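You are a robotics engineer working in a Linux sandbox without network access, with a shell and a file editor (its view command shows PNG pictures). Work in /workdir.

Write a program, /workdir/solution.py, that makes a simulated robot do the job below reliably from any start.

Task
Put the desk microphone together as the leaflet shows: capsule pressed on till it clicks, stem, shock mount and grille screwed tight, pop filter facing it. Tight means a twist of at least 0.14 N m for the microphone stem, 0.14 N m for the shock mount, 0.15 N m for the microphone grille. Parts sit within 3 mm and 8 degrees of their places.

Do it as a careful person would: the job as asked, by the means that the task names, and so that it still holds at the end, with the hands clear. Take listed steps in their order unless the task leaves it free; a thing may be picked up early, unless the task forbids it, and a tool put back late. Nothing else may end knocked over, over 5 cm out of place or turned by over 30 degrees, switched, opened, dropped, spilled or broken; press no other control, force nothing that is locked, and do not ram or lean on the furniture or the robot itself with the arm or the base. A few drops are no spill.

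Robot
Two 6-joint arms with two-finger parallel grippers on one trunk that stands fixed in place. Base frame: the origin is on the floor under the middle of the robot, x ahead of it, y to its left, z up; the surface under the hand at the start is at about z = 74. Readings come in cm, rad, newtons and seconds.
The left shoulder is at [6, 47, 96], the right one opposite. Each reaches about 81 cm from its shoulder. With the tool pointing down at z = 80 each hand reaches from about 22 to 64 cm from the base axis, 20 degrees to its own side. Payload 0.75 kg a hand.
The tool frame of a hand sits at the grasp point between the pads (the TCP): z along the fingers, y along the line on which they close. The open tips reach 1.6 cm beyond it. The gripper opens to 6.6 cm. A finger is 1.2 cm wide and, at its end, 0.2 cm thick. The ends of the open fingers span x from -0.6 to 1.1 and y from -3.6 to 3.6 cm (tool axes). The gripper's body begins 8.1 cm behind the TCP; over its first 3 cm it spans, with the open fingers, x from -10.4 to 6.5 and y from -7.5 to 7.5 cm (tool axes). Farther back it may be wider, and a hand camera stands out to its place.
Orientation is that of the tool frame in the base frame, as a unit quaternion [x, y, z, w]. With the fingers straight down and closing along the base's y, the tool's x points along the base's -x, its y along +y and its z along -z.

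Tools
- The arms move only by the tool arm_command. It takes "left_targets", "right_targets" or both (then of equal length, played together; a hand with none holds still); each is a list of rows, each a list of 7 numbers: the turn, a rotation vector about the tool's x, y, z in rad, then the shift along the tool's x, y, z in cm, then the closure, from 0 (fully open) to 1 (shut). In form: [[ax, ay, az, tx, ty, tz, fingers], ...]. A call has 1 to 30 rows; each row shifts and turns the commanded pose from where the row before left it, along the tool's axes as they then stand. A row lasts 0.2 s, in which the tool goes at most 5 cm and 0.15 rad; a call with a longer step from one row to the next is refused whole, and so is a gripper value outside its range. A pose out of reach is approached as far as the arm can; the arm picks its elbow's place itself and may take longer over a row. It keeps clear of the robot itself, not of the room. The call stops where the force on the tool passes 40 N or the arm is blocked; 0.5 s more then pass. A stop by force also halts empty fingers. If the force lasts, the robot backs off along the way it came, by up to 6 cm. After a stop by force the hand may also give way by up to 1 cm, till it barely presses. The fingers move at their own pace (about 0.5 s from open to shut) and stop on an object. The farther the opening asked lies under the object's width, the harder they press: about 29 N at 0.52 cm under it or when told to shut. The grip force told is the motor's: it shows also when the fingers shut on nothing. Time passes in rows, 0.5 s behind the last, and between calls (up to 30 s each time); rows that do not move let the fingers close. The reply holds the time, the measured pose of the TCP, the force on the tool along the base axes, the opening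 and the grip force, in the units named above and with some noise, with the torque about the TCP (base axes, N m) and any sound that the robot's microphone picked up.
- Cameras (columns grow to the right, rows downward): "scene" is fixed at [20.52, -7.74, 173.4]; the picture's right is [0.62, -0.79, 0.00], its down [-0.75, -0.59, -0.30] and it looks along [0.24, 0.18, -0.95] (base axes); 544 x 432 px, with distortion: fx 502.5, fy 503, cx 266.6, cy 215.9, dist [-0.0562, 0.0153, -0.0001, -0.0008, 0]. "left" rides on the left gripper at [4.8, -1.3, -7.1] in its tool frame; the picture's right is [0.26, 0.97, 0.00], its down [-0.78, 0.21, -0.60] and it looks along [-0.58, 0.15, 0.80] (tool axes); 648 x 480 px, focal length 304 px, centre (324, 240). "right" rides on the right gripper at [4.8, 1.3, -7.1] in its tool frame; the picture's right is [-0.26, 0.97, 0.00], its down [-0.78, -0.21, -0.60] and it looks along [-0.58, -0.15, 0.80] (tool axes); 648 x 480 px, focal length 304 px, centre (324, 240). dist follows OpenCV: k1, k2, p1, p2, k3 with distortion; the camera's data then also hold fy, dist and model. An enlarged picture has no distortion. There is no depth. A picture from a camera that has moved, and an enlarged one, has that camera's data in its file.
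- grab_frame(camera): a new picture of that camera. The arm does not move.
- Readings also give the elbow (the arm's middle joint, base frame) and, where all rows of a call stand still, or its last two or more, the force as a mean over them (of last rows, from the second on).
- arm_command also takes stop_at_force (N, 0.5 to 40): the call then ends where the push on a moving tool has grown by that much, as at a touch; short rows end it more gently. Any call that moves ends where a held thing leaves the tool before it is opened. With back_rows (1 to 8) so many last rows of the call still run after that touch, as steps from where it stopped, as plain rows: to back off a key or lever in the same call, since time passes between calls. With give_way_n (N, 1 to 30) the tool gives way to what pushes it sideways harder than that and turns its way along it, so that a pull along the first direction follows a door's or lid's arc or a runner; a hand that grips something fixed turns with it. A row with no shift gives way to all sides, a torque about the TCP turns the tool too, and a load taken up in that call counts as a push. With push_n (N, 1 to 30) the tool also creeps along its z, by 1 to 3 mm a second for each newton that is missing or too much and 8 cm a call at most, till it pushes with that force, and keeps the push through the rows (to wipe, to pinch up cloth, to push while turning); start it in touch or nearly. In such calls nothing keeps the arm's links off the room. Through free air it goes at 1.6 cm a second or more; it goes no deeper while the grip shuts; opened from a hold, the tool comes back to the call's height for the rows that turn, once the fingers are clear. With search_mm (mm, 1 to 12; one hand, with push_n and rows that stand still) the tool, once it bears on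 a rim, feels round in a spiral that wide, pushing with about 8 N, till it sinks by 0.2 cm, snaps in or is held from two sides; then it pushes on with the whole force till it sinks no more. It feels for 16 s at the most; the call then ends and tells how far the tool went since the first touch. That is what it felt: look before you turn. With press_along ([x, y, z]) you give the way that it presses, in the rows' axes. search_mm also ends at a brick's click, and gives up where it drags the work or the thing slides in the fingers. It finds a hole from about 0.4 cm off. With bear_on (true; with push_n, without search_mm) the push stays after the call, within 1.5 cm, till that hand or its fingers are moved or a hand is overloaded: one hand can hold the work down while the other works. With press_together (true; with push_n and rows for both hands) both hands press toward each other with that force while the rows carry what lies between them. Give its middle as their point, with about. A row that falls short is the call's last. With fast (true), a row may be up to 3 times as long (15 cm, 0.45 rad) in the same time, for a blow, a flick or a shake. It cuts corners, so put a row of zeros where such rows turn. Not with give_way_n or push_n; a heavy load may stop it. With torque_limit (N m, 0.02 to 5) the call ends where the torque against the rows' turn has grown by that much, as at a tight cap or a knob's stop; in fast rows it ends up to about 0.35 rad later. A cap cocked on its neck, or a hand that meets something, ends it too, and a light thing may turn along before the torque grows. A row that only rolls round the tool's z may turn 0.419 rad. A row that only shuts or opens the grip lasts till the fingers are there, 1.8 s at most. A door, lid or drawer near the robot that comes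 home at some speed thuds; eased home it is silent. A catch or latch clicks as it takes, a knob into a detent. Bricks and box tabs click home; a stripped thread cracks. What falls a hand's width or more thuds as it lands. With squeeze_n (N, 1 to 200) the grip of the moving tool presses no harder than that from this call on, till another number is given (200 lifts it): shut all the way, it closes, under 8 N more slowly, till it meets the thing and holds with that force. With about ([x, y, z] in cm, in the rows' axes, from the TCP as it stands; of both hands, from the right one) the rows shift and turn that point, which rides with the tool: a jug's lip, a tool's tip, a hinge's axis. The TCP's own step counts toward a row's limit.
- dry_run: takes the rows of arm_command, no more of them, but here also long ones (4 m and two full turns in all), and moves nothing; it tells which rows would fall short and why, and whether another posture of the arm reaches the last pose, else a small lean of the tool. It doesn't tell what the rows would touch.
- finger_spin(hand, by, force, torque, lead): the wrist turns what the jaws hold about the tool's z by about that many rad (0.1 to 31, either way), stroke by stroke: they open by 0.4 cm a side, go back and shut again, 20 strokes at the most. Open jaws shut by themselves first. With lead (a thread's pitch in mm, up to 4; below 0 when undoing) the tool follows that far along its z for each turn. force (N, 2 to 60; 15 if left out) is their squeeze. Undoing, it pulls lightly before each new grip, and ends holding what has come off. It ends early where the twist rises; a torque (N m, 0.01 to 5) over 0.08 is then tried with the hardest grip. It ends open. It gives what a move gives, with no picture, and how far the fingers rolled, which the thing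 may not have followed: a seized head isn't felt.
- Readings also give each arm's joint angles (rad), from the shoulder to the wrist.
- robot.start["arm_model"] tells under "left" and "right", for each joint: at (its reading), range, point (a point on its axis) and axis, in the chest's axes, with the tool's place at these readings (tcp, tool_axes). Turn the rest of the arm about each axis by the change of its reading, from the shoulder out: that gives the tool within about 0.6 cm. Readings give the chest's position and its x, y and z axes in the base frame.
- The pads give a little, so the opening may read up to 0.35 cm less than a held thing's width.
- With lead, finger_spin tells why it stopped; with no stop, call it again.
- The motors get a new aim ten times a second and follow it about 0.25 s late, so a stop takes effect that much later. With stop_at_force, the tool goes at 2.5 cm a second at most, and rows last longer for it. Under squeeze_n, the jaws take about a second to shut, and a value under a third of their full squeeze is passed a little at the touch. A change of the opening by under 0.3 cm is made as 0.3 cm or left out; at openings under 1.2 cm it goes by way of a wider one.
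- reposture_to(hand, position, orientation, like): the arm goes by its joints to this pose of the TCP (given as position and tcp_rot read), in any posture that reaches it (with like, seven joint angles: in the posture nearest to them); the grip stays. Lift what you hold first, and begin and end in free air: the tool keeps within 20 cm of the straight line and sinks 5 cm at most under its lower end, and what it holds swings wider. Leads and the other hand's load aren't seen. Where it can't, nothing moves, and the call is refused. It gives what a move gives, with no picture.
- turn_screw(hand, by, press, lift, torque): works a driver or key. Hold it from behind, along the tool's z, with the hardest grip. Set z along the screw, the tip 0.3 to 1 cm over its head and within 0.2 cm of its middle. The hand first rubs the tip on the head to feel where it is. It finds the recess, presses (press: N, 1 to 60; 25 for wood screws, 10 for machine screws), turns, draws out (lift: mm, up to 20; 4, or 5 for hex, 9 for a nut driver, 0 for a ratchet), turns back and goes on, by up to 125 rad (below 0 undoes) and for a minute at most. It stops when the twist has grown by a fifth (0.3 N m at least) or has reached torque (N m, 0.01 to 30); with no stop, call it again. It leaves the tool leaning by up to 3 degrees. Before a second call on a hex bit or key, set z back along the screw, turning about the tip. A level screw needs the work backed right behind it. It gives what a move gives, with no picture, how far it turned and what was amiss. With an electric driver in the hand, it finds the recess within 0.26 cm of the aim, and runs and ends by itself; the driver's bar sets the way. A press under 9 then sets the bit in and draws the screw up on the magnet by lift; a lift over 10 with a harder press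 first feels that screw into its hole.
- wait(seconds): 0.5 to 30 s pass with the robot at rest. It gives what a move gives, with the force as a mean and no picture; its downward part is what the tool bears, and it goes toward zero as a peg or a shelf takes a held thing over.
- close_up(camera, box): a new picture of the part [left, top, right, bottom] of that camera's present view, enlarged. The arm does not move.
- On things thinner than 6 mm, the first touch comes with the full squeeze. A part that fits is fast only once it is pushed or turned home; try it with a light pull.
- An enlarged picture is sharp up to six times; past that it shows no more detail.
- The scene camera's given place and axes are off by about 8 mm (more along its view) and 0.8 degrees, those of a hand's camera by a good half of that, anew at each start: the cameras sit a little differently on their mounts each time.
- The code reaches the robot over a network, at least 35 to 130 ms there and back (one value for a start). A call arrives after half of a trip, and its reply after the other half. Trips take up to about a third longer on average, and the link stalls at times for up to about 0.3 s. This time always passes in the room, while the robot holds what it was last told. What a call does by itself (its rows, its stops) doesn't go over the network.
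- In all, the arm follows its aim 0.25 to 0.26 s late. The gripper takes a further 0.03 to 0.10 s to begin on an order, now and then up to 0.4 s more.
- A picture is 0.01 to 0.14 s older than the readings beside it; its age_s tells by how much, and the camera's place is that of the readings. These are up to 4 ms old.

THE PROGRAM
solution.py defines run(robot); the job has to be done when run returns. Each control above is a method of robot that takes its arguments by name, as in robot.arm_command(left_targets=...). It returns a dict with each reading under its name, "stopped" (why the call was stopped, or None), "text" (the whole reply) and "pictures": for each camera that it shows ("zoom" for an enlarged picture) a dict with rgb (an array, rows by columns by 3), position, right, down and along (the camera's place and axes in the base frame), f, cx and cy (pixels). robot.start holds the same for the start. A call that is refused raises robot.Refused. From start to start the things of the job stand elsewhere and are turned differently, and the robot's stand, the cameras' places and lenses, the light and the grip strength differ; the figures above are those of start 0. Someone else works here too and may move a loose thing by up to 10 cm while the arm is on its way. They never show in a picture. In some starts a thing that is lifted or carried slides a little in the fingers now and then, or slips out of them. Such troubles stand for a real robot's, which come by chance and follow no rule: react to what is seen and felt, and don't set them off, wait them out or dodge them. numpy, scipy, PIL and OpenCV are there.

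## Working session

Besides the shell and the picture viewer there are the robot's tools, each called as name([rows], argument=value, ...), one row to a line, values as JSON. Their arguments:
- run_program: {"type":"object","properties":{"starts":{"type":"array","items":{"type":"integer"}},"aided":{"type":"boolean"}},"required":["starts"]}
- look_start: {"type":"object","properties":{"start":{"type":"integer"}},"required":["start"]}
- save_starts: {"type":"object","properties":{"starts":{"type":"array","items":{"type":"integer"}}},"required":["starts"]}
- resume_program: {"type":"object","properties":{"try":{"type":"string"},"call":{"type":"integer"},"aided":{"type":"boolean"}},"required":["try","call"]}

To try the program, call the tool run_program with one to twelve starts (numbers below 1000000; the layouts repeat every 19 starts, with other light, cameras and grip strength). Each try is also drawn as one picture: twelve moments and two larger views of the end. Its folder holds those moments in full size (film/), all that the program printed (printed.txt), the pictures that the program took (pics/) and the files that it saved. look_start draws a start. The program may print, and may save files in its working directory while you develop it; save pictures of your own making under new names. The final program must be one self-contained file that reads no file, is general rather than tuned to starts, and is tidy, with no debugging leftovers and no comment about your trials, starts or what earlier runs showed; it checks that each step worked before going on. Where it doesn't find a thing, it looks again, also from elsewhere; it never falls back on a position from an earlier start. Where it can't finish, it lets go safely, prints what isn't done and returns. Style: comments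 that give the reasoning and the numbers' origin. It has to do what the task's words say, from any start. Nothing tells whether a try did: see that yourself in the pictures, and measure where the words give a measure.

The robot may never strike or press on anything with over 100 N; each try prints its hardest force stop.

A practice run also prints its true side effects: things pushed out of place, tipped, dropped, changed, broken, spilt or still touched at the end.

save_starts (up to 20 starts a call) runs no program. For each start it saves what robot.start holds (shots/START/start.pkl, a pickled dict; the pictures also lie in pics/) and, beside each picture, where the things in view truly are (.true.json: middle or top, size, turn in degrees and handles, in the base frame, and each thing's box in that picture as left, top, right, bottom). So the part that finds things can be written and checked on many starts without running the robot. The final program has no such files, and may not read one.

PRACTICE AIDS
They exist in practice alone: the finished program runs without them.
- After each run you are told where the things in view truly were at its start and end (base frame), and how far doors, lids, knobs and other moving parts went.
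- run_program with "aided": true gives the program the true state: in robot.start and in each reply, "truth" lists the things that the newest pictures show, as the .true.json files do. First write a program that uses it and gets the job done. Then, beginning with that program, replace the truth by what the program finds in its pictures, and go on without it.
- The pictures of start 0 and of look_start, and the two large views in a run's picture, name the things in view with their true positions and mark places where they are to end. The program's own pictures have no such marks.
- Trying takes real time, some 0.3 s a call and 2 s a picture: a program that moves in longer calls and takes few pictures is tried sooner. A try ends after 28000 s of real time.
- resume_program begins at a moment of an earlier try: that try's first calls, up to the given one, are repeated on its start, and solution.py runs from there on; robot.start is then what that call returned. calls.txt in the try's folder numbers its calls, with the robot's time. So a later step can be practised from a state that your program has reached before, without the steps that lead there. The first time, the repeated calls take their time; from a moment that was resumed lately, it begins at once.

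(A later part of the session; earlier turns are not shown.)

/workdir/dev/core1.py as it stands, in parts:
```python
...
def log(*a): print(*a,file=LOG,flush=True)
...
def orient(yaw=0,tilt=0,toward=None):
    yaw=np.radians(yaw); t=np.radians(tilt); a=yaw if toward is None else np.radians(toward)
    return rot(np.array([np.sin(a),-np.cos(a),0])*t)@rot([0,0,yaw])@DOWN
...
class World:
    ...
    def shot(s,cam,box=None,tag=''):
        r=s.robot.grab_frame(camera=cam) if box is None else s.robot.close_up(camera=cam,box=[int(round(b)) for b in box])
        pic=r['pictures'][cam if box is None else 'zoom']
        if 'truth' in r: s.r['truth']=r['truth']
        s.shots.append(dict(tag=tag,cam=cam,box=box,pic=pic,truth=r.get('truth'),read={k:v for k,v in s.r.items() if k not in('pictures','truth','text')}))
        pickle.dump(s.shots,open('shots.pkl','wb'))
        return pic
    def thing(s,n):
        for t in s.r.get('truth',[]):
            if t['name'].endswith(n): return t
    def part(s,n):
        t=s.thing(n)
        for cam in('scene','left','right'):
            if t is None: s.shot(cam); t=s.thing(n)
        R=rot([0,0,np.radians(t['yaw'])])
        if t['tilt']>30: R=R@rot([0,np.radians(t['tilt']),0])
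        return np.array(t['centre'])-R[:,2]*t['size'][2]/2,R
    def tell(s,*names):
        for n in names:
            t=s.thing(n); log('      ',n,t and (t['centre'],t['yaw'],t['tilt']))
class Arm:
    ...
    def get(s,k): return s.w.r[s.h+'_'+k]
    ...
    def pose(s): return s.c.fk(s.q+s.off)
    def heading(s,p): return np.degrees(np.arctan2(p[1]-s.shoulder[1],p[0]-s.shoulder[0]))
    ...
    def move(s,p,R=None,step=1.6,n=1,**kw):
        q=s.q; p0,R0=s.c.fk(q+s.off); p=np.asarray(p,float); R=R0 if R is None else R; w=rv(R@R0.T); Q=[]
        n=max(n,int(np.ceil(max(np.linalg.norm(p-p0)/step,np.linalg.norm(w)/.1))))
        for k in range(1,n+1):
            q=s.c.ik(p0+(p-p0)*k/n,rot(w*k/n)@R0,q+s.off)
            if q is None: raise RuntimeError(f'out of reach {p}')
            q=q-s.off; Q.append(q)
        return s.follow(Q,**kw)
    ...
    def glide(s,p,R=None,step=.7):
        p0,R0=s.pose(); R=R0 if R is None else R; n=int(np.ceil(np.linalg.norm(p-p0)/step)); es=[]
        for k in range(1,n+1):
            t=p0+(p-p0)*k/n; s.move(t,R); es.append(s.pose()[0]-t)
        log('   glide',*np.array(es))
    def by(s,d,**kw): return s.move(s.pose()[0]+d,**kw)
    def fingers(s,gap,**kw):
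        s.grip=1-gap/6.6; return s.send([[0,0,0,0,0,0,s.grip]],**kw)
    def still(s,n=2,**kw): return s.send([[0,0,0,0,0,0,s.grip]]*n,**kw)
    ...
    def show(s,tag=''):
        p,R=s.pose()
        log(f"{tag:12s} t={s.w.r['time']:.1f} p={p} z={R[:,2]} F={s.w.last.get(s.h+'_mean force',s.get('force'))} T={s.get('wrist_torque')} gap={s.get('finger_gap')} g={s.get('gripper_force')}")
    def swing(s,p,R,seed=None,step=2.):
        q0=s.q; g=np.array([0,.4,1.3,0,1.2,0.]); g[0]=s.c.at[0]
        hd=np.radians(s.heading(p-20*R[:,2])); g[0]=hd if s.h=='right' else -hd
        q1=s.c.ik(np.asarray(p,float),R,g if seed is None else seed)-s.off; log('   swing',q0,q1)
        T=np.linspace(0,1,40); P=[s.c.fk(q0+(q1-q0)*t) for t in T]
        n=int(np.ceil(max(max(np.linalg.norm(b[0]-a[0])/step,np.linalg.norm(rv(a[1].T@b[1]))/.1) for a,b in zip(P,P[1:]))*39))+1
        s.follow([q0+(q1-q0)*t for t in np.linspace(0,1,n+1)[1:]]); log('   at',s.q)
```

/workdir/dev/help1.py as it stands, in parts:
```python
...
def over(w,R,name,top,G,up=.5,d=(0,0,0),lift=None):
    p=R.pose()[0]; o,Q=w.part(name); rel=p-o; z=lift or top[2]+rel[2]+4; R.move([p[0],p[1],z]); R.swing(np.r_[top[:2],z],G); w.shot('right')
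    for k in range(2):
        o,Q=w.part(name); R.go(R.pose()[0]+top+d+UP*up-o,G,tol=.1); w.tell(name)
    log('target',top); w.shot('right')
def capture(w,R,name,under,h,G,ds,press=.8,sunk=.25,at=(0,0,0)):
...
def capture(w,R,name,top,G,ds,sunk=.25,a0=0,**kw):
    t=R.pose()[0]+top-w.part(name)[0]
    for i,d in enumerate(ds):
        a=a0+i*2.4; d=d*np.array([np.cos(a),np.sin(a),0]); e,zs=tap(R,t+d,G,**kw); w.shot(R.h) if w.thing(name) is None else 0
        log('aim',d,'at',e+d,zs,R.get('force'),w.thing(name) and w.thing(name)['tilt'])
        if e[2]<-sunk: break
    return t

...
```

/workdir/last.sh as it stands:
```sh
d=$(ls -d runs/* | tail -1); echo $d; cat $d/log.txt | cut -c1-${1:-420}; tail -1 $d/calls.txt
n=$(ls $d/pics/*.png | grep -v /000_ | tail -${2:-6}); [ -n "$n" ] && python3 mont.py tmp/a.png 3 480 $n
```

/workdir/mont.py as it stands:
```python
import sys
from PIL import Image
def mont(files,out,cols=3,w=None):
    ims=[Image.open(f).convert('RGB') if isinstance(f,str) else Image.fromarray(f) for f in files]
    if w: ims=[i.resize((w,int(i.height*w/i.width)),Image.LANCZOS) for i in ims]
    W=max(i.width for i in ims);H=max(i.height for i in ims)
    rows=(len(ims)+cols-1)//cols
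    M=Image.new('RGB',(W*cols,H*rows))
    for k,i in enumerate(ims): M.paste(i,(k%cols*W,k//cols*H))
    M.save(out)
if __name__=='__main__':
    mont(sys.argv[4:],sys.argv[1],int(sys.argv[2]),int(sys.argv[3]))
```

```bash
cd /workdir; cat tmp/cal.py; echo ------; cat tmp/cal2.py; echo -----; cat dev/exp2.py; ls runs | tail -5; tail -3 runs/038_start1/calls.txt
```

```text
import sys; exec(open('dev/base0.py').read()); exec(open('dev/vis0.py').read()); sys.path.insert(0,'.')
from mont import mont
BASE=[plate(5.5,7.15,2.2,[(0,0),(0,.98),(.04,1.06),(.12,1.1)]),lathe([(1.8,1.1),(1.4,2.05)],(0,1.63)),lathe([(.38,2.05),(.38,3.05),(.31,3.15)],(0,1.63)),block(.41,.41,1.1,2.5,(0,-5.0),.1,.2)]
np.set_printoptions(suppress=True,linewidth=200)
if __name__=='__main__':
  for run in sys.argv[1:]:
    S=pickle.load(open(f'runs/{run}/shots.pkl','rb')); out=[];res=[]
    t=[t for t in S[0]['truth'] if t['name']=='microphone base'][0]; R0=rot([0,0,np.radians(t['yaw'])]); o0=np.array([*t['centre'][:2],74.])
    for s in S[1:]:
        pic=s['pic']; gx,gy=gradients(pic); P,uv,n=outline(pic,BASE,R0,o0,.5)
        D=np.stack(np.meshgrid(np.arange(-50,51,2),np.arange(-50,51,2)),-1).reshape(-1,2); best=(-1,)
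        for a in(-.06,-.03,0,.03,.06):
          for k in(.96,1,1.04):
            c=uv.mean(0); q=np.clip(((uv-c)@rot([0,0,a])[:2,:2].T*k+c+D[:,None]).round().astype(int),0,[647,479])
            sc=np.minimum(np.linalg.norm(gx[q[...,1],q[...,0]]*n[:,:1]+gy[q[...,1],q[...,0]]*n[:,1:],axis=2),10).mean(1)
            if sc.max()>best[0]: best=(sc.max(),D[sc.argmax()],a)
        C=np.array(pic['position']); ray=lambda u:(lambda v:v/np.linalg.norm(v))(pic['along']+pic['right']*(u[0]-pic['cx'])/pic['f']+pic['down']*(u[1]-pic['cy'])/pic['f'])
        Q=rot(ray(c+best[1])*best[2])@rot(np.cross(ray(c),ray(c+best[1])))
        R,o,qual=fit6(pic,BASE,Q@R0,C+Q@(o0-C))
        E=R0@R.T; h=s['cam']; p=np.array(s['read'][h+'_position']); Rt=Rot.from_quat(s['read'][h+'_tcp_rot']).as_matrix()
        dp=o0+E@(p-o)-p; q=np.array(s['read'][h+'_joint angles'])
        print(h[0],f'{qual:.2f}',np.round(np.degrees(rv(E)),1),np.round(np.degrees(Rt.T@rv(E)),1),'dp',np.round(dp,2),'p',np.round(p),'q',np.round(q[[0,1,3,4,5,6]],2))
        res.append(dict(h=h,qual=qual,E=E,dp=dp,p=p,Rt=Rt,q=q,pic={k:v for k,v in pic.items() if k not in('rgb','g','im')},model=s['read']['arm_model'][h]))
        im=pic['rgb'].copy()
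        for u in outline(pic,BASE,R,o,.3)[1]: cv2.circle(im,tuple((u*16).astype(int).tolist()),10,(255,0,0),-1,cv2.LINE_AA,4)
        u=project(pic,o); out.append(cv2.warpAffine(im,np.c_[np.eye(2),130-u],(260,260)))
    pickle.dump(res,open(f'tmp/cal_{run}.pkl','wb')); mont(out[::3],'tmp/a.png',5)
------
import sys; exec(open('dev/base0.py').read())
from scipy.optimize import least_squares
np.set_printoptions(suppress=True,linewidth=200,precision=2)
JI=[0,1,3,4,5,6]
def fk(m,q):
    R=np.eye(3); t=np.zeros(3); A=[];P=[]
    for j in JI:
        a=np.array(m['axis'][j]); a/=np.linalg.norm(a); p=np.array(m['point'][j])+[0,0,96]; A.append(R@a); P.append(R@p+t)
        Q=rot(a*(q[j]-m['at'][j])); t=t+R@(p-Q@p); R=R@Q
    return R@np.array(m['tool_axes']).T, R@(np.array(m['tcp'])+[0,0,96])+t,np.array(A),np.array(P)
def grav(A,P,p):
    ms=[(1,.8,(P[1]+P[2])/2),(2,.7,(P[2]+P[4])/2),(4,.9,(P[4]*.65+p*.35))]
    return np.array([sum(A[j]@np.cross(c-P[j],[0,0,-9.8*m])/100 for k,m,c in ms if k>=j or (k==4 and j==4)) for j in range(6)])
for run in sys.argv[1:]:
  D=pickle.load(open(f'tmp/cal_{run}.pkl','rb'))
  for mode in(0,1,2):
    def res(x,show=False):
        out=[]
        for d in D:
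            if d['qual']<.7: continue
            k=0 if d['h']=='left' else 18; y=x[k:k+18]; R,p,A,P=fk(d['model'],d['q'])
            dq=y[:6].copy(); g=grav(A,P,p)
            if mode>0: dq+=y[12:18]*g
            q=d['q'].copy(); q[JI]+=dq; R2,p2,_,_=fk(d['model'],q)
            Rt=d['Rt']; C=np.array(d['pic']['position'])
            E=R2@R.T; Ct=d['p']+(p2-p)+E@(C-d['p'])+E@Rt@y[9:12]; E=E@rot(Rt@y[6:9])
            Cm=d['p']+d['dp']+d['E']@(C-d['p']); 
            Y=rot([0,0,x[36]]); B=np.array([45,0,74]); Em=Y@d['E']; Cm=B+Y@(Cm-B)
            out.append(np.r_[np.degrees(rv(Em@E.T)),(Cm-Ct)*3])
            if show and mode==2: print(d['h'][0],out[-1]/[1,1,1,3,3,3],g,p-d['p'])
        out=np.array(out)
        if show: print(mode,'rms',out.std(0)/[1,1,1,3,3,3]); return
        pr=np.r_[[.06]*6,[.008]*3,[.3]*3,[.03]*6]
        return np.r_[out.ravel(),.3*x[:36]/np.r_[pr,pr],.3*x[36]/.005]
    if mode==2 and len(sys.argv)>2: continue
    x=least_squares(res,np.zeros(37)).x; res(x,True)
    for k in(0,18): print('  off',np.degrees(x[k:k+6]),'camrot',np.degrees(x[k+6:k+9]),'campos',x[k+9:k+12],'sag deg/Nm',np.degrees(x[k+12:k+18]))
-----
def run(robot):
    w=World(robot,1); L,R=w.L,w.R; L.move([25,35,108],orient(-30)); rng=np.random.default_rng(0)
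    for P in((35,-6,86),(35,-6,93),(40,-22,90)):
        P=np.array(P,float); G=orient(R.heading(P)); R.swing(P+UP*3,G)
        for mode in range(4):
            E=[]
            for k in range(10):
                t=P+[*rng.uniform(-.2,.2,2),0]; R.move(t+UP*1.6,G); R.move(t+UP*.7,G,n=(1,2,5,2)[mode]); e0=R.pose()[0]-t-UP*.7
                if mode<3: R.move(t,G,n=(1,3,8)[mode])
                else: 
                    d=np.array(R.along(-UP))*.7/4; R.send([[0,0,0,*d,0]]*4)
                E.append(np.r_[e0,R.pose()[0]-t])
            E=np.array(E)[1:]; E[:,:3]=E[:,:3]@G; E[:,3:]=E[:,3:]@G; log(P,mode,'mean',E.mean(0),'sd',E.std(0),'diff sd',(E[:,3:]-E[:,:3]).std(0))
034_start1
035_start1
036_start1
037_start1
038_start1
506 942.8 s arm_command
507 944.0 s arm_command
508 944.0 s close_up
```

View /workdir/start0/pics/000_scene.png

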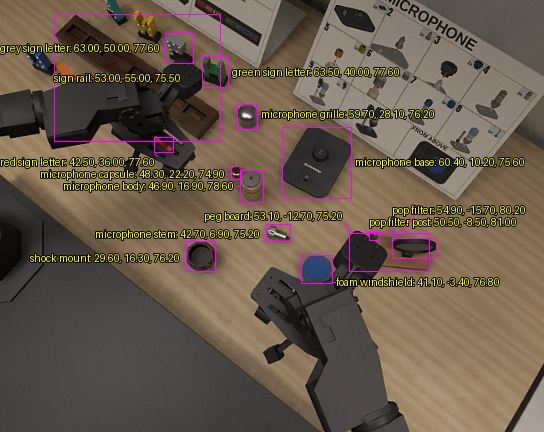

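```bash
cd /workdir; cat > dev/exp1.py <<'E'
def run(robot):
    w=World(robot,1); L,R=w.L,w.R
    R.still(); w.shot('scene')
    R.fingers(6.6); R.by([0,0,6]); L.fingers(6.6); L.by(-L.pose()[1][:,2]*8); L.by([0,0,10]); L.swing(np.array([25,35,108.]),orient(-30))
    w.shot('scene'); w.tell('base','grille','windshield','post','filter','board')
    o,Q=w.part('windshield'); G=orient(R.heading(o)); R.by([0,0,4])
    p=o+UP*3.6-G[:,0]*.4
    R.swing(np.r_[p[:2],104],G); R.move(p+UP*5,G); w.shot('right'); R.glide(p,G,step=1); R.show('pre')
    R.fingers(0,squeeze_n=6); R.show('grip'); w.shot('right'); R.by([0,0,22]); w.shot('right'); w.tell('windshield'); R.show('up')
    go,gQ=w.part('grille'); top=go+gQ[:,2]*4.4; log(top)
    G=orient(R.heading(top)); over(w,R,'windshield',top,G,up=.5)
    t=R.pose()[0]
    for k in range(1,22):
        R.move(t-UP*.25*k,G,press=True); log(k,R.pose()[0]-t,R.get('force'),R.get('finger_gap'),w.thing('windshield')['centre'],w.thing('windshield')['tilt'],w.thing('grille') and w.thing('grille')['centre'])
        if R.pose()[0][2]-(t[2]-.25*k)>.6: break
    w.shot('right'); w.shot('scene')
E
cat dev/core1.py dev/help1.py dev/exp1.py > solution.py
```

```text
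(no output)
```

resume_program(try="038_start1", call=508, aided=true)

```text
start 1: the program ran to its end; ended at 995 s after 47 calls; force stops 0; side effects: mic foam is still touched; mic foam does not stay where it was left; picture: runs/039_start1/film.png
truly, at the start (base frame, cm): microphone base middle [43.3, -2.9, 75.6], turned 86.0 degrees; microphone body middle [62.6, -7.8, 78.6], turned 104.0 degrees; foam windshield middle [41.4, -15.4, 76.8], turned -94.0 degrees; pop filter post middle [52.8, -16.1, 81.0], turned -76.0 degrees; pop filter middle [54.8, -24.3, 80.2], turned -76.0 degrees; microphone stem middle [48.9, 17.6, 75.2], turned 83.0 degrees; shock mount middle [67.9, 20.7, 76.2], turned -75.0 degrees; microphone capsule middle [54.7, -4.5, 74.9], turned -64.0 degrees; microphone grille middle [41.7, 11.9, 76.2], turned -143.0 degrees; peg board middle [54.0, -20.9, 75.2], turned -76.0 degrees; red sign letter middle [47.5, 26.0, 77.6], turned -98.0 degrees
truly, at the end (base frame, cm): microphone base middle [37.1, -7.3, 75.6], turned 85.0 degrees; microphone body middle [35.5, -7.2, 86.1], turned 59.0 degrees; foam windshield middle [35.5, -7.0, 96.1], turned -82.0 degrees; pop filter post middle [52.8, -16.1, 81.0], turned -76.0 degrees; pop filter middle [54.8, -24.3, 80.2], turned -76.0 degrees; shock mount middle [35.5, -7.2, 82.1], turned -155.0 degrees; microphone grille middle [35.5, -7.2, 91.6], turned 128.0 degrees; peg board middle [54.0, -20.9, 75.2], turned -76.0 degrees; pink sign letter middle [48.0, 35.5, 77.6], turned -75.0 degrees; red sign letter middle [47.5, 26.0, 77.6], turned -98.0 degrees; purple sign letter middle [47.5, 45.0, 77.6], turned -102.0 degrees; orange sign letter middle [48.0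, 54.5, 77.6], turned 80.0 degrees; microphone leaflet middle [78.4, -13.7, 87.3], turned -95.0 degrees
```

```bash
cd /workdir; sh last.sh 300 6
```

```text
runs/039_start1
   swing [ 0.86  0.41  2.05 -0.78 -1.01  0.33] [ 0.6  -0.44  1.94 -0.08  1.62 -0.03]
   at [ 0.61 -0.44  1.94 -0.08  1.61 -0.03]
       base ([37.1, -7.3, 75.6], 85.0, 0)
       grille ([35.5, -7.1, 91.6], 129.0, 0)
       windshield ([41.3, -16.1, 76.8], -91.0, 0)
       post ([52.8, -16.1, 81.0], -76.0, 0)
       filter ([54.8, -24.3, 80.2], -76.0, 0)
       board ([54.0, -20.9, 75.2], -76.0, 0)
   swing [0.9  0.49 1.01 0.07 1.65 1.16] [ 0.69  0.4   1.08  0.07  1.68 -0.04]
   at [ 0.69  0.41  1.08  0.06  1.68 -0.04]
   glide [-0.16 -0.07 -0.26] [0.03 0.09 0.04] [ 0.06 -0.01  0.09] [0.06 0.01 0.05] [-0.01  0.05  0.  ] [-0.02 -0.   -0.04]
pre          t=971.8 p=[ 41.58 -15.84  77.56] z=[ 0. -0. -1.] F=[1.3, 0.2, 0.7] T=[-0.04, 0.11, 0.0] gap=6.59 g=0.0
grip         t=973.5 p=[ 41.63 -15.9   77.47] z=[ 0.  0. -1.] F=[0.29, 0.28, 0.91] T=[-0.02, 0.06, 0.04] gap=5.04 g=9.2
       windshield ([41.5, -16.0, 98.9], -92.0, 0)
up           t=977.5 p=[ 41.86 -15.89  99.66] z=[ 0. -0. -1.] F=[0.8, -0.6, -1.5] T=[0.04, -0.04, 0.0] gap=4.01 g=3.5
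[35.5 -7.1 93.8]
   swing [ 0.69  0.4   1.17  0.06  1.58 -0.04] [ 0.91  0.49  1.01  0.07  1.65 -0.04]
   at [ 0.91  0.48  1.03  0.07  1.64 -0.04]
   go right [0.35 0.23 0.31 0.1  0.28 0.05]
       windshield ([35.4, -7.2, 97.1], -79.0, 1)
   go right [0.05]
       windshield ([35.5, -7.1, 97.1], -79.0, 1)
target [35.5 -7.1 93.8]
1 [-0.    0.01 -0.57] [0.7, 0.9, 2.4] 3.93 [35.5, -7.1, 96.5] 1 [35.5, -7.1, 91.6]
2 [ 0.03 -0.03 -0.6 ] [1.9, 3.4, 0.9] 3.93 [35.5, -7.1, 96.5] 1 [35.5, -7.1, 91.6]
3 [ 0.01 -0.02 -0.77] [2.8, 4.5, 1.4] 3.93 [35.5, -7.1, 96.3] 1 [35.5, -7.1, 91.6]
4 [ 0.05 -0.01 -0.83] [-1.5, -2.0, 2.5] 3.95 [35.6, -7.1, 96.2] 1 [35.5, -7.1, 91.6]
5 [ 0.1   0.02 -0.87] [1.1, 0.6, 8.4] 3.99 [35.6, -7.1, 96.2] 2 [35.5, -7.1, 91.6]
6 [ 0.22 -0.11 -1.3 ] [1.6, -0.2, 9.8] 3.76 [35.7, -7.2, 96.2] 3 [35.4, -7.0, 91.6]
7 [ 0.17 -0.17 -1.61] [-0.9, -2.1, 5.1] 3.74 [35.7, -7.3, 96.3] 4 [35.3, -7.1, 91.6]
8 [ 0.05  0.02 -1.65] [2.2, 1.5, 9.3] 3.8 [35.6, -7.2, 96.3] 3 [35.4, -7.0, 91.6]
9 [-0.05  0.19 -1.82] [1.6, 2.1, 12.9] 3.8 [35.5, -7.0, 96.3] 1 [35.4, -7.0, 91.6]
10 [-0.1   0.2  -1.87] [-1.0, 1.5, 10.3] 3.78 [35.5, -7.0, 96.2] 1 [35.4, -7.1, 91.6]
555 994.7 s grab_frame
```

View /workdir/tmp/a.png

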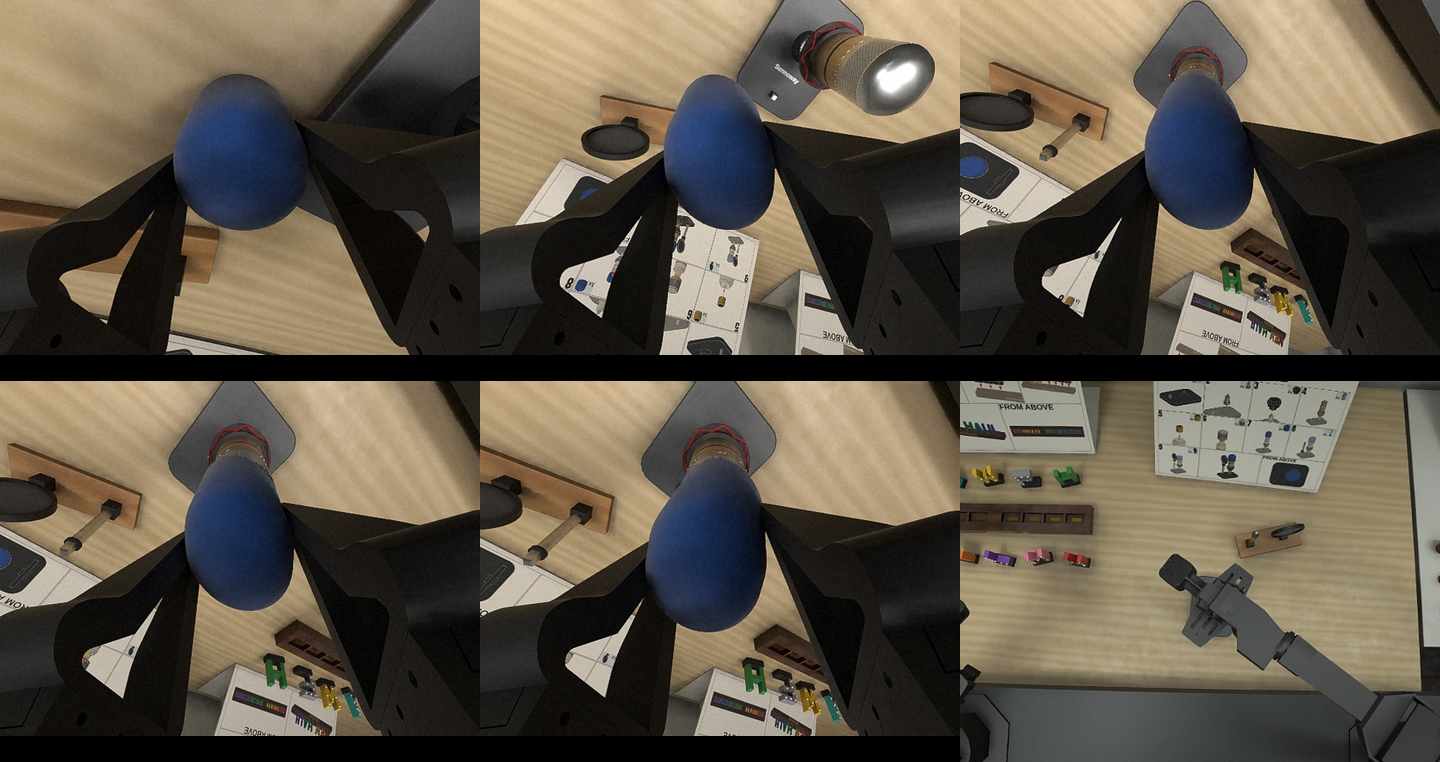

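```bash
cd /workdir; grep -n "97[0-3]\." runs/039_start1/calls.txt; cat > dev/exp1.py <<'E'
def run(robot):
    w=World(robot,1); L,R=w.L,w.R; R.grip=0.
    R.fingers(5.3); R.show('grip'); R.still(3); R.show('grip');  R.by([0,0,22]); w.shot('right'); w.tell('windshield'); R.show('up')
    go,gQ=w.part('grille'); top=go+gQ[:,2]*4.4; log(top)
    G=orient(R.heading(top)); over(w,R,'windshield',top,G,up=.5)
    t=R.pose()[0]
    for k in range(1,16):
        R.move(t-UP*.4*k,G,press=True); log(k,R.pose()[0]-t,R.get('force'),R.get('finger_gap'),w.thing('windshield')['centre'],w.thing('windshield')['tilt'],w.thing('grille') and w.thing('grille')['centre'])
        if R.pose()[0][2]-(t[2]-.4*k)>.6: break
    w.shot('right'); R.fingers(6.6); R.by([0,0,6]); w.shot('right'); w.tell('windshield')
E
cat dev/core1.py dev/help1.py dev/exp1.py > solution.py
```

```text
526:526 970.2 s arm_command
527:527 971.0 s arm_command
528:528 971.8 s arm_command
529:529 973.5 s arm_command
530:530 973.6 s grab_frame
```

resume_program(try="039_start1", call=528, aided=true)

```text
start 1: the program ran to its end; ended at 999 s after 33 calls; force stops 0; side effects: none; picture: runs/040_start1/film.png
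truly, at the start (base frame, cm): microphone base middle [43.3, -2.9, 75.6], turned 86.0 degrees; microphone body middle [62.6, -7.8, 78.6], turned 104.0 degrees; foam windshield middle [41.4, -15.4, 76.8], turned -94.0 degrees; pop filter post middle [52.8, -16.1, 81.0], turned -76.0 degrees; pop filter middle [54.8, -24.3, 80.2], turned -76.0 degrees; microphone stem middle [48.9, 17.6, 75.2], turned 83.0 degrees; shock mount middle [67.9, 20.7, 76.2], turned -75.0 degrees; microphone capsule middle [54.7, -4.5, 74.9], turned -64.0 degrees; microphone grille middle [41.7, 11.9, 76.2], turned -143.0 degrees; peg board middle [54.0, -20.9, 75.2], turned -76.0 degrees; red sign letter middle [47.5, 26.0, 77.6], turned -98.0 degrees
truly, at the end (base frame, cm): microphone base middle [37.1, -7.3, 75.6], turned 85.0 degrees; microphone body middle [35.5, -7.1, 86.1], turned 59.0 degrees; foam windshield middle [35.5, -7.1, 92.4], turned -82.0 degrees; pop filter post middle [52.8, -16.1, 81.0], turned -76.0 degrees; pop filter middle [54.8, -24.3, 80.2], turned -76.0 degrees; shock mount middle [35.5, -7.1, 82.1], turned -155.0 degrees; microphone grille middle [35.5, -7.1, 91.6], turned 129.0 degrees; peg board middle [54.0, -20.9, 75.2], turned -76.0 degrees; pink sign letter middle [48.0, 35.5, 77.6], turned -75.0 degrees; red sign letter middle [47.5, 26.0, 77.6], turned -98.0 degrees; purple sign letter middle [47.5, 45.0, 77.6], turned -102.0 degrees; orange sign letter middle [48.0, 54.5, 77.6], turned 80.0 degrees
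```

```bash
cd /workdir; sh last.sh 300 3
```

```text
runs/040_start1
   >> 972.8 {'stopped': 'stopped in row 1 (right hand): the held thing left the tool; the commanded pose is now the measured one'}
grip         t=972.8 p=[ 41.63 -15.9   77.49] z=[ 0. -0. -1.] F=[0.25, 0.39, 2.23] T=[-0.05, 0.1, 0.06] gap=5.17 g=1.2
grip         t=974.0 p=[ 41.63 -15.9   77.47] z=[ 0.  0. -1.] F=[1.04, 0.67, 0.8] T=[-0.09, 0.0, 0.01] gap=5.14 g=0.2
       windshield ([41.3, -15.9, 98.5], -92.0, 0)
up           t=977.3 p=[ 41.64 -15.8   99.27] z=[ 0.   -0.01 -1.  ] F=[1.0, 0.8, -0.3] T=[0.11, -0.08, -0.01] gap=5.14 g=0.5
[35.5 -7.1 93.8]
   swing [ 0.69  0.4   1.17  0.06  1.59 -0.04] [ 0.91  0.49  1.01  0.07  1.65 -0.04]
   at [ 0.91  0.49  1.02  0.08  1.65 -0.05]
   go right [0.2  0.12 0.03]
       windshield ([35.5, -7.2, 97.0], -80.0, 0)
   go right [0.19 0.15 0.07]
       windshield ([35.5, -7.1, 97.2], -80.0, 0)
target [35.5 -7.1 93.8]
1 [-0.01 -0.05 -0.35] [2.8, 4.0, 0.9] 5.14 [35.5, -7.1, 96.8] 0 [35.5, -7.1, 91.6]
2 [-0.02 -0.01 -0.93] [2.3, 2.7, 0.7] 5.14 [35.4, -7.1, 96.3] 0 [35.5, -7.1, 91.6]
3 [-0.03  0.02 -1.08] [0.7, -0.4, 0.8] 5.14 [35.4, -7.1, 96.1] 0 [35.5, -7.1, 91.6]
4 [-0.03  0.03 -1.53] [1.1, 0.7, 2.7] 5.17 [35.4, -7.1, 95.7] 1 [35.4, -7.1, 91.6]
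5 [ 0.    0.03 -1.74] [0.1, -1.5, 4.1] 5.19 [35.5, -7.1, 95.7] 0 [35.4, -7.1, 91.6]
6 [-0.02 -0.01 -2.19] [0.3, 0.6, 4.9] 5.21 [35.5, -7.0, 95.5] 3 [35.4, -7.2, 91.6]
7 [ 0.02 -0.01 -2.52] [0.3, -0.3, 3.8] 5.21 [35.6, -7.0, 95.2] 3 [35.5, -7.1, 91.6]
8 [-0.01 -0.01 -2.93] [0.9, 1.0, 3.8] 5.23 [35.5, -7.0, 94.8] 3 [35.4, -7.1, 91.6]
9 [ 0.02  0.02 -3.24] [-0.1, -0.7, 5.0] 5.23 [35.5, -7.0, 94.5] 3 [35.5, -7.1, 91.6]
10 [-0.02  0.01 -3.75] [-0.3, -0.3, 3.6] 5.21 [35.5, -7.0, 94.0] 3 [35.4, -7.1, 91.6]
11 [-0.03 -0.01 -4.15] [1.0, 0.3, 3.5] 5.21 [35.5, -7.1, 93.6] 3 [35.5, -7.1, 91.6]
12 [ 0.03 -0.01 -4.53] [-0.8, 0.2, 4.9] 5.23 [35.5, -7.1, 93.2] 3 [35.5, -7.1, 91.6]
13 [-0.    0.   -4.87] [0.2, -0.8, 4.8] 5.23 [35.5, -7.0, 92.9] 3 [35.5, -7.1, 91.6]
14 [-0.04  0.   -5.22] [0.5, -0.4, 3.7] 5.21 [35.5, -7.1, 92.6] 2 [35.5, -7.1, 91.6]
15 [-0.01  0.02 -5.57] [0.1, 0.1, 4.8] 5.21 [35.5, -7.1, 92.4] 1 [35.5, -7.1, 91.6]
       windshield ([35.5, -7.1, 92.4], -82.0, 0)
561 999.3 s grab_frame
```

```bash
cd /workdir; cat > dev/exp1.py <<'E'
def run(robot):
    w=World(robot,1); L,R=w.L,w.R; R.still(); w.shot('right')
    o,Q=w.part('windshield'); G=R.pose()[1]; R.by([0,0,1]); R.fingers(0); t=o+UP*(5.6+1.6)-G[:,0]*.6; R.go(t+UP*.5,G)
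    for k in range(0,8):
        R.move(t-UP*.2*k,G,press=True); log(k,R.pose()[0]-t,R.get('force'),w.thing('windshield')['centre'],w.thing('windshield')['tilt'])
        if R.pose()[0][2]-(t[2]-.2*k)>.6: break
    R.by([0,0,4]); w.shot('right'); w.tell('windshield')
    o,Q=w.part('post'); G=orient(14,18); p=o+UP*10.0-G[:,0]*.5
    R.swing(p+UP*14,G); R.fingers(3); R.move(p-G[:,2]*4,G); w.shot('right'); R.glide(p,G,step=1); R.fingers(0,squeeze_n=200); R.show('grip'); w.tell('post','board')
    for k in range(1,6): R.move(p+UP*.5*k,G); R.show('lift'); w.tell('post','board')
    R.by([0,0,6]); w.shot('right'); w.tell('post','board')
    bo,bQ=w.part('base'); top=bo+bQ@[0,-5,2.5]; G=orient(175,18)
    R.swing(np.r_[top[:2]+[4,0],95],G); over(w,R,'post',top,G,up=.5,lift=95)
E
cat dev/core1.py dev/help1.py dev/exp1.py > solution.py
```

```text
(no output)
```

resume_program(try="040_start1", call=561, aided=true)

```text
start 1: the program crashed; ended at 1030 s after 36 calls; force stops 0; side effects: mic post is still touched; picture: runs/041_start1/film.png
truly, at the start (base frame, cm): microphone base middle [43.3, -2.9, 75.6], turned 86.0 degrees; microphone body middle [62.6, -7.8, 78.6], turned 104.0 degrees; foam windshield middle [41.4, -15.4, 76.8], turned -94.0 degrees; pop filter post middle [52.8, -16.1, 81.0], turned -76.0 degrees; pop filter middle [54.8, -24.3, 80.2], turned -76.0 degrees; microphone stem middle [48.9, 17.6, 75.2], turned 83.0 degrees; shock mount middle [67.9, 20.7, 76.2], turned -75.0 degrees; microphone capsule middle [54.7, -4.5, 74.9], turned -64.0 degrees; microphone grille middle [41.7, 11.9, 76.2], turned -143.0 degrees; peg board middle [54.0, -20.9, 75.2], turned -76.0 degrees; red sign letter middle [47.5, 26.0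, 77.6], turned -98.0 degrees
truly, at the end (base frame, cm): microphone base middle [37.1, -7.3, 75.6], turned 85.0 degrees; foam windshield middle [35.5, -7.0, 92.4], turned -82.0 degrees; pop filter post middle [52.6, -16.2, 89.6], turned -76.0 degrees; pop filter middle [54.8, -24.4, 80.2], turned -76.0 degrees; shock mount middle [35.5, -7.1, 82.1], turned -155.0 degrees; peg board middle [53.9, -21.0, 75.2], turned -76.0 degrees; microphone leaflet middle [78.4, -13.7, 87.3], turned -95.0 degrees; pink sign letter middle [48.0, 35.5, 77.6], turned -75.0 degrees; red sign letter middle [47.5, 26.0, 77.6], turned -98.0 degrees; purple sign letter middle [47.5, 45.0, 77.6], turned -102.0 degrees; orange sign letter middle [48.0, 54.5, 77.6], turned 80.0 degrees
Traceback (most recent call last):
  File "solution.py", line 178, in run
    R.swing(np.r_[top[:2]+[4,0],95],G); over(w,R,'post',top,G,up=.5,lift=95)
    ~~~~~~~^^^^^^^^^^^^^^^^^^^^^^^^^^^
  File "solution.py", line 127, in swing
    q1=s.c.ik(np.asarray(p,float),R,g if seed is None else seed)-s.off; log('   swing',q0,q1)
       ~~~~~~~~~~~~~~~~~~~~~~~~~~~~~~~~~~~~~~~~~~~~~~~~~~~~~~~~~^~~~~~
TypeError: unsupported operand type(s) for -: 'NoneType' and 'float'
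```

```bash
cd /workdir; sh last.sh 220 6
```

```text
runs/041_start1
   go right [0.15 0.24 0.24 0.16 0.11 0.04]
0 [ 0.06 -0.07  0.02] [1.3, 1.8, 1.8] [35.5, -7.1, 92.4] 0
1 [ 0.04 -0.06 -0.03] [1.8, 2.2, 3.3] [35.5, -7.1, 92.4] 0
2 [ 0.11  0.05 -0.17] [1.4, 1.7, 9.0] [35.5, -7.0, 92.3] 0
3 [ 0.1   0.07 -0.3 ] [-0.3, 0.6, 4.3] [35.5, -7.0, 92.2] 0
4 [ 0.13  0.1  -0.37] [-1.3, -1.6, 5.6] [35.5, -7.0, 92.2] 1
5 [ 0.13  0.08 -0.45] [0.1, 0.3, 5.6] [35.5, -7.0, 92.2] 0
6 [ 0.13  0.11 -0.55] [-0.4, -1.2, 10.1] [35.6, -6.9, 92.1] 0
       windshield ([35.5, -7.0, 92.4], -82.0, 0)
   swing [ 0.91  0.51  1.02  0.06  1.61 -0.04] [ 0.59  0.54  1.04 -0.05  1.28  0.36]
   at [ 0.59  0.54  1.04 -0.05  1.28  0.35]
   glide [-0.13  0.06 -0.08] [0.04 0.08 0.09] [0.08 0.26 0.2 ] [-0.08  0.09 -0.01] [-0.09 -0.   -0.1 ]
grip         t=1024.7 p=[ 53.32 -15.96  85.23] z=[ 0.3   0.07 -0.95] F=[-1.27, -0.76, 0.81] T=[-0.02, 0.12, -0.01] gap=1.22 g=33.0
       post ([52.9, -16.1, 81.1], -76.0, 0)
       board ([54.0, -20.9, 75.2], -76.0, 0)
lift         t=1025.5 p=[ 53.22 -15.97  85.66] z=[ 0.29  0.07 -0.96] F=[0.2, 1.1, -2.2] T=[-0.01, -0.08, 0.03] gap=1.22 g=32.4
       post ([52.7, -16.1, 81.5], -76.0, 1)
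       board ([53.9, -21.0, 75.2], -76.0, 0)
lift         t=1026.2 p=[ 53.22 -16.07  86.24] z=[ 0.3   0.07 -0.95] F=[4.1, 2.8, -2.3] T=[0.04, 0.04, -0.04] gap=1.22 g=32.9
       post ([52.7, -16.2, 82.1], -76.0, 0)
       board ([54.0, -21.0, 75.2], -76.0, 0)
lift         t=1027.1 p=[ 53.1  -16.01  86.88] z=[ 0.29  0.07 -0.95] F=[0.9, 1.8, -1.3] T=[-0.05, 0.04, -0.03] gap=1.22 g=33.3
       post ([52.6, -16.1, 82.7], -76.0, 1)
       board ([53.9, -21.0, 75.2], -76.0, 0)
lift         t=1027.9 p=[ 53.22 -16.    87.32] z=[ 0.3   0.08 -0.95] F=[1.5, 0.6, -2.7] T=[0.04, 0.0, 0.02] gap=1.22 g=33.0
       post ([52.8, -16.1, 83.2], -76.0, 1)
       board ([53.9, -21.0, 75.2], -76.0, 0)
lift         t=1028.6 p=[ 53.2  -16.12  87.78] z=[ 0.3   0.07 -0.95] F=[0.6, 0.3, -1.8] T=[0.11, -0.04, 0.0] gap=1.22 g=33.0
       post ([52.7, -16.3, 83.6], -76.0, 0)
       board ([53.9, -21.0, 75.2], -76.0, 0)
       post ([52.6, -16.2, 89.6], -76.0, 0)
       board ([53.9, -21.0, 75.2], -76.0, 0)
597 1030.0 s grab_frame
```

View /workdir/tmp/a.png

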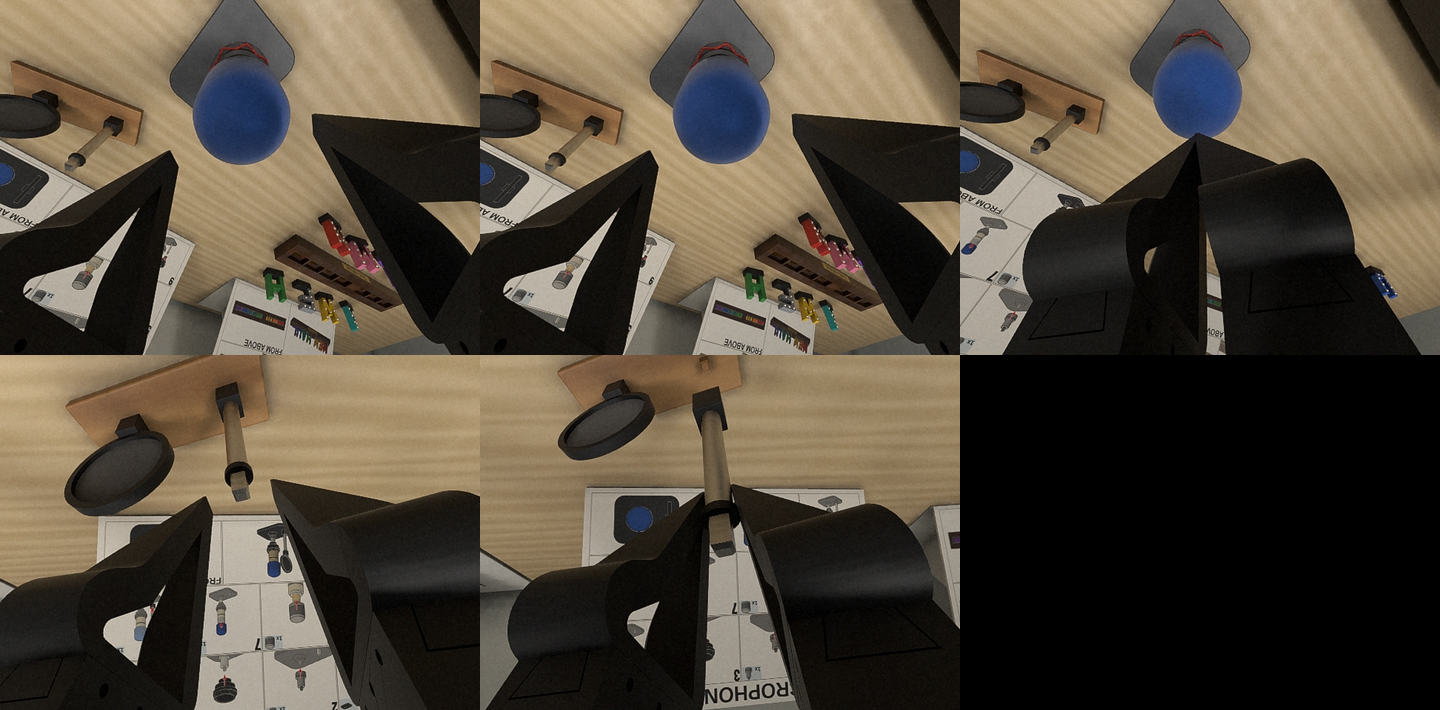

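```bash
cd /workdir; cat > dev/exp1.py <<'E'
def run(robot):
    w=World(robot,1); L,R=w.L,w.R; R.still(); w.shot('right')
    bo,bQ=w.part('base'); top=bo+bQ@[0,-5,2.5]; G=orient(175,18); seed=np.array([.8,.4,1.2,0,1.7,-2.1])
    R.swing(np.r_[top[:2]+[4,0],95],G,seed); R.move(np.r_[top[:2],90],G); w.shot('right')
    for k in range(2):
        o,Q=w.part('post'); R.go(R.pose()[0]+top+UP*.5-o,G,tol=.1); w.tell('post')
    w.shot('right'); w.shot('right',[260,20,420,140])
    t=capture(w,R,'post',top,G,[.4,.35,.3,.25,.2,.15,.1,.05,0],depth=.6,sunk=.35)
    p=R.pose()[0]
    for k in range(1,9):
        R.move(p-UP*.2*k,G,press=True); log(k,R.pose()[0]-t,R.get('force'),w.thing('post')['centre'],w.thing('post')['tilt'],w.thing('post')['yaw'])
        if R.pose()[0][2]-(p[2]-.2*k)>.5: break
    R.fingers(3); R.by(-G[:,2]*5); w.shot('right'); w.tell('post','base')
E
cat dev/core1.py dev/help1.py dev/exp1.py > solution.py
```

```text
(no output)
```

resume_program(try="041_start1", call=597, aided=true)

```text
start 1: the program crashed; ended at 1031 s after 2 calls; force stops 0; side effects: mic post is still touched; picture: runs/042_start1/film.png
truly, at the start (base frame, cm): microphone base middle [43.3, -2.9, 75.6], turned 86.0 degrees; microphone body middle [62.6, -7.8, 78.6], turned 104.0 degrees; foam windshield middle [41.4, -15.4, 76.8], turned -94.0 degrees; pop filter post middle [52.8, -16.1, 81.0], turned -76.0 degrees; pop filter middle [54.8, -24.3, 80.2], turned -76.0 degrees; microphone stem middle [48.9, 17.6, 75.2], turned 83.0 degrees; shock mount middle [67.9, 20.7, 76.2], turned -75.0 degrees; microphone capsule middle [54.7, -4.5, 74.9], turned -64.0 degrees; microphone grille middle [41.7, 11.9, 76.2], turned -143.0 degrees; peg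 board middle [54.0, -20.9, 75.2], turned -76.0 degrees; red sign letter middle [47.5, 26.0, 77.6], turned -98.0 degrees
truly, at the end (base frame, cm): microphone base middle [37.1, -7.3, 75.6], turned 85.0 degrees; foam windshield middle [35.5, -7.0, 92.4], turned -82.0 degrees; pop filter post middle [52.6, -16.2, 89.7], turned -76.0 degrees; pop filter middle [54.8, -24.4, 80.2], turned -76.0 degrees; shock mount middle [35.5, -7.1, 82.1], turned -155.0 degrees; peg board middle [53.9, -21.0, 75.2], turned -76.0 degrees; microphone leaflet middle [78.4, -13.7, 87.3], turned -95.0 degrees; pink sign letter middle [48.0, 35.5, 77.6], turned -75.0 degrees; red sign letter middle [47.5, 26.0, 77.6], turned -98.0 degrees; purple sign letter middle [47.5, 45.0, 77.6], turned -102.0 degrees; orange sign letter middle [48.0, 54.5, 77.6], turned 80.0 degrees
Traceback (most recent call last):
  File "solution.py", line 169, in run
    R.swing(np.r_[top[:2]+[4,0],95],G,seed); R.move(np.r_[top[:2],90],G); w.shot('right')
    ~~~~~~~^^^^^^^^^^^^^^^^^^^^^^^^^^^^^^^^
  File "solution.py", line 127, in swing
    q1=s.c.ik(np.asarray(p,float),R,g if seed is None else seed)-s.off; log('   swing',q0,q1)
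       ~~~~~~~~~~~~~~~~~~~~~~~~~~~~~~~~~~~~~~~~~~~~~~~~~~~~~~~~~^~~~~~
TypeError: unsupported operand type(s) for -: 'NoneType' and 'float'
```

```bash
cd /workdir; sh last.sh 220 3
```

```text
runs/042_start1
599 1031.1 s grab_frame
```

View /workdir/tmp/a.png

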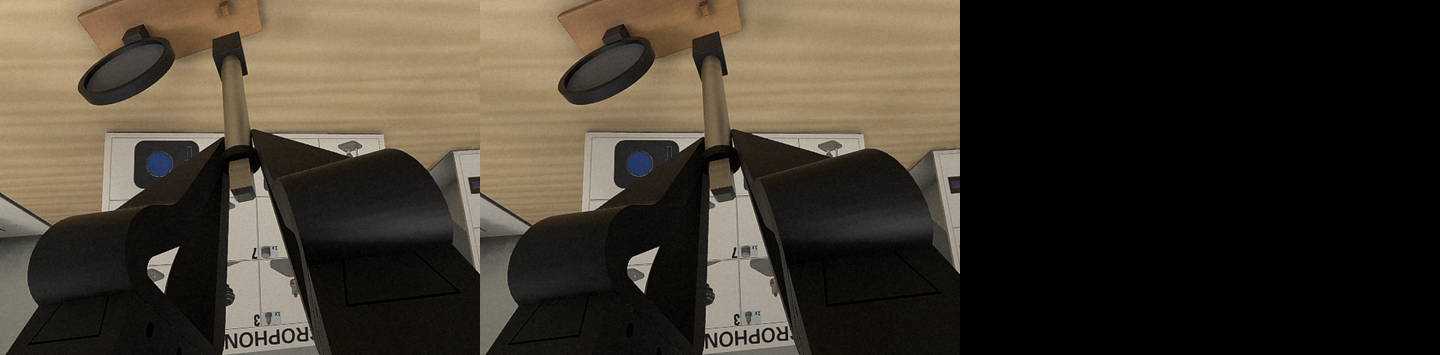

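```bash
cd /workdir; sed -i 's/R.swing(np.r_\[top\[:2\]+\[4,0\],95\],G,seed)/R.swing(np.r_[top[:2]+[1,-3],93],G,seed)/' dev/exp1.py; cat dev/core1.py dev/help1.py dev/exp1.py > solution.py
```

```text
(no output)
```

resume_program(try="041_start1", call=597, aided=true)

```text
start 1: the program ran to its end; ended at 1072 s after 49 calls; force stops 0; side effects: none; picture: runs/043_start1/film.png
truly, at the start (base frame, cm): microphone base middle [43.3, -2.9, 75.6], turned 86.0 degrees; microphone body middle [62.6, -7.8, 78.6], turned 104.0 degrees; foam windshield middle [41.4, -15.4, 76.8], turned -94.0 degrees; pop filter post middle [52.8, -16.1, 81.0], turned -76.0 degrees; pop filter middle [54.8, -24.3, 80.2], turned -76.0 degrees; microphone stem middle [48.9, 17.6, 75.2], turned 83.0 degrees; shock mount middle [67.9, 20.7, 76.2], turned -75.0 degrees; microphone capsule middle [54.7, -4.5, 74.9], turned -64.0 degrees; microphone grille middle [41.7, 11.9, 76.2], turned -143.0 degrees; peg board middle [54.0, -20.9, 75.2], turned -76.0 degrees; red sign letter middle [47.5, 26.0, 77.6], turned -98.0 degrees
truly, at the end (base frame, cm): microphone base middle [37.1, -7.3, 75.6], turned 85.0 degrees; microphone body middle [35.5, -7.1, 86.1], turned 59.0 degrees; foam windshield middle [35.5, -7.0, 92.4], turned -82.0 degrees; pop filter post middle [42.1, -7.8, 81.1], turned 85.0 degrees; pop filter middle [54.8, -24.4, 80.2], turned -76.0 degrees; microphone stem middle [35.5, -7.1, 78.5], turned -180.0 degrees; shock mount middle [35.5, -7.1, 82.1], turned -155.0 degrees; peg board middle [53.9, -21.0, 75.2], turned -76.0 degrees; microphone leaflet middle [78.4, -13.7, 87.3], turned -95.0 degrees; red sign letter middle [47.5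, 26.0, 77.6], turned -98.0 degrees; pink sign letter middle [48.0, 35.5, 77.6], turned -75.0 degrees; purple sign letter middle [47.5, 45.0, 77.6], turned -102.0 degrees; orange sign letter middle [48.0, 54.5, 77.6], turned 80.0 degrees
```

```bash
cd /workdir; sh last.sh 220 3
```

```text
runs/043_start1
   swing [ 0.59  0.56  1.19 -0.06  1.12  0.38] [ 0.66  0.82  0.76  0.29  1.8  -2.38]
   at [ 0.67  0.8   0.76  0.29  1.8  -2.38]
   go right [0.25 0.14 0.44 0.26 0.2  0.18 0.38 0.15]
       post ([41.9, -7.8, 82.8], 85.0, 1)
   go right [0.16 0.14 0.21 0.11 0.09]
       post ([42.1, -7.6, 82.8], 84.0, 1)
aim [0.4 0.  0. ] at [0.45 0.02 0.27] [0.42 0.37 0.27] [3.0, 2.9, 12.1] 0
aim [-0.26  0.24  0.  ] at [-0.36  0.29  0.28] [0.28 0.28] [-3.8, -3.8, 1.0] 0
aim [ 0.03 -0.3   0.  ] at [ 0.1  -0.2   0.28] [0.65 0.49 0.29 0.28] [-3.5, -4.1, 7.4] 0
aim [0.15 0.2  0.  ] at [ 0.09  0.17 -0.64] [ 0.34  0.24 -0.08 -0.35 -0.64] [0.8, -0.1, 1.3] 1
1 [ 0.08  0.11 -0.9 ] [0.6, 0.9, 0.5] [42.1, -7.7, 81.6] 1 85.0
2 [ 0.09  0.1  -0.97] [-0.8, -0.1, -0.3] [42.1, -7.7, 81.5] 1 85.0
3 [ 0.08  0.15 -1.06] [-0.7, -0.2, 1.2] [42.1, -7.7, 81.4] 1 85.0
4 [ 0.07  0.13 -1.33] [-0.1, -1.3, 3.9] [42.1, -7.7, 81.2] 1 85.0
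5 [ 0.09  0.13 -1.33] [-4.0, -5.0, 1.4] [42.1, -7.7, 81.2] 1 85.0
6 [ 0.16  0.2  -1.33] [-6.2, -5.6, 4.7] [42.2, -7.7, 81.2] 1 85.0
       post ([42.1, -7.8, 81.1], 85.0, 0)
       base ([37.1, -7.3, 75.6], 85.0, 0)
646 1071.8 s grab_frame
```

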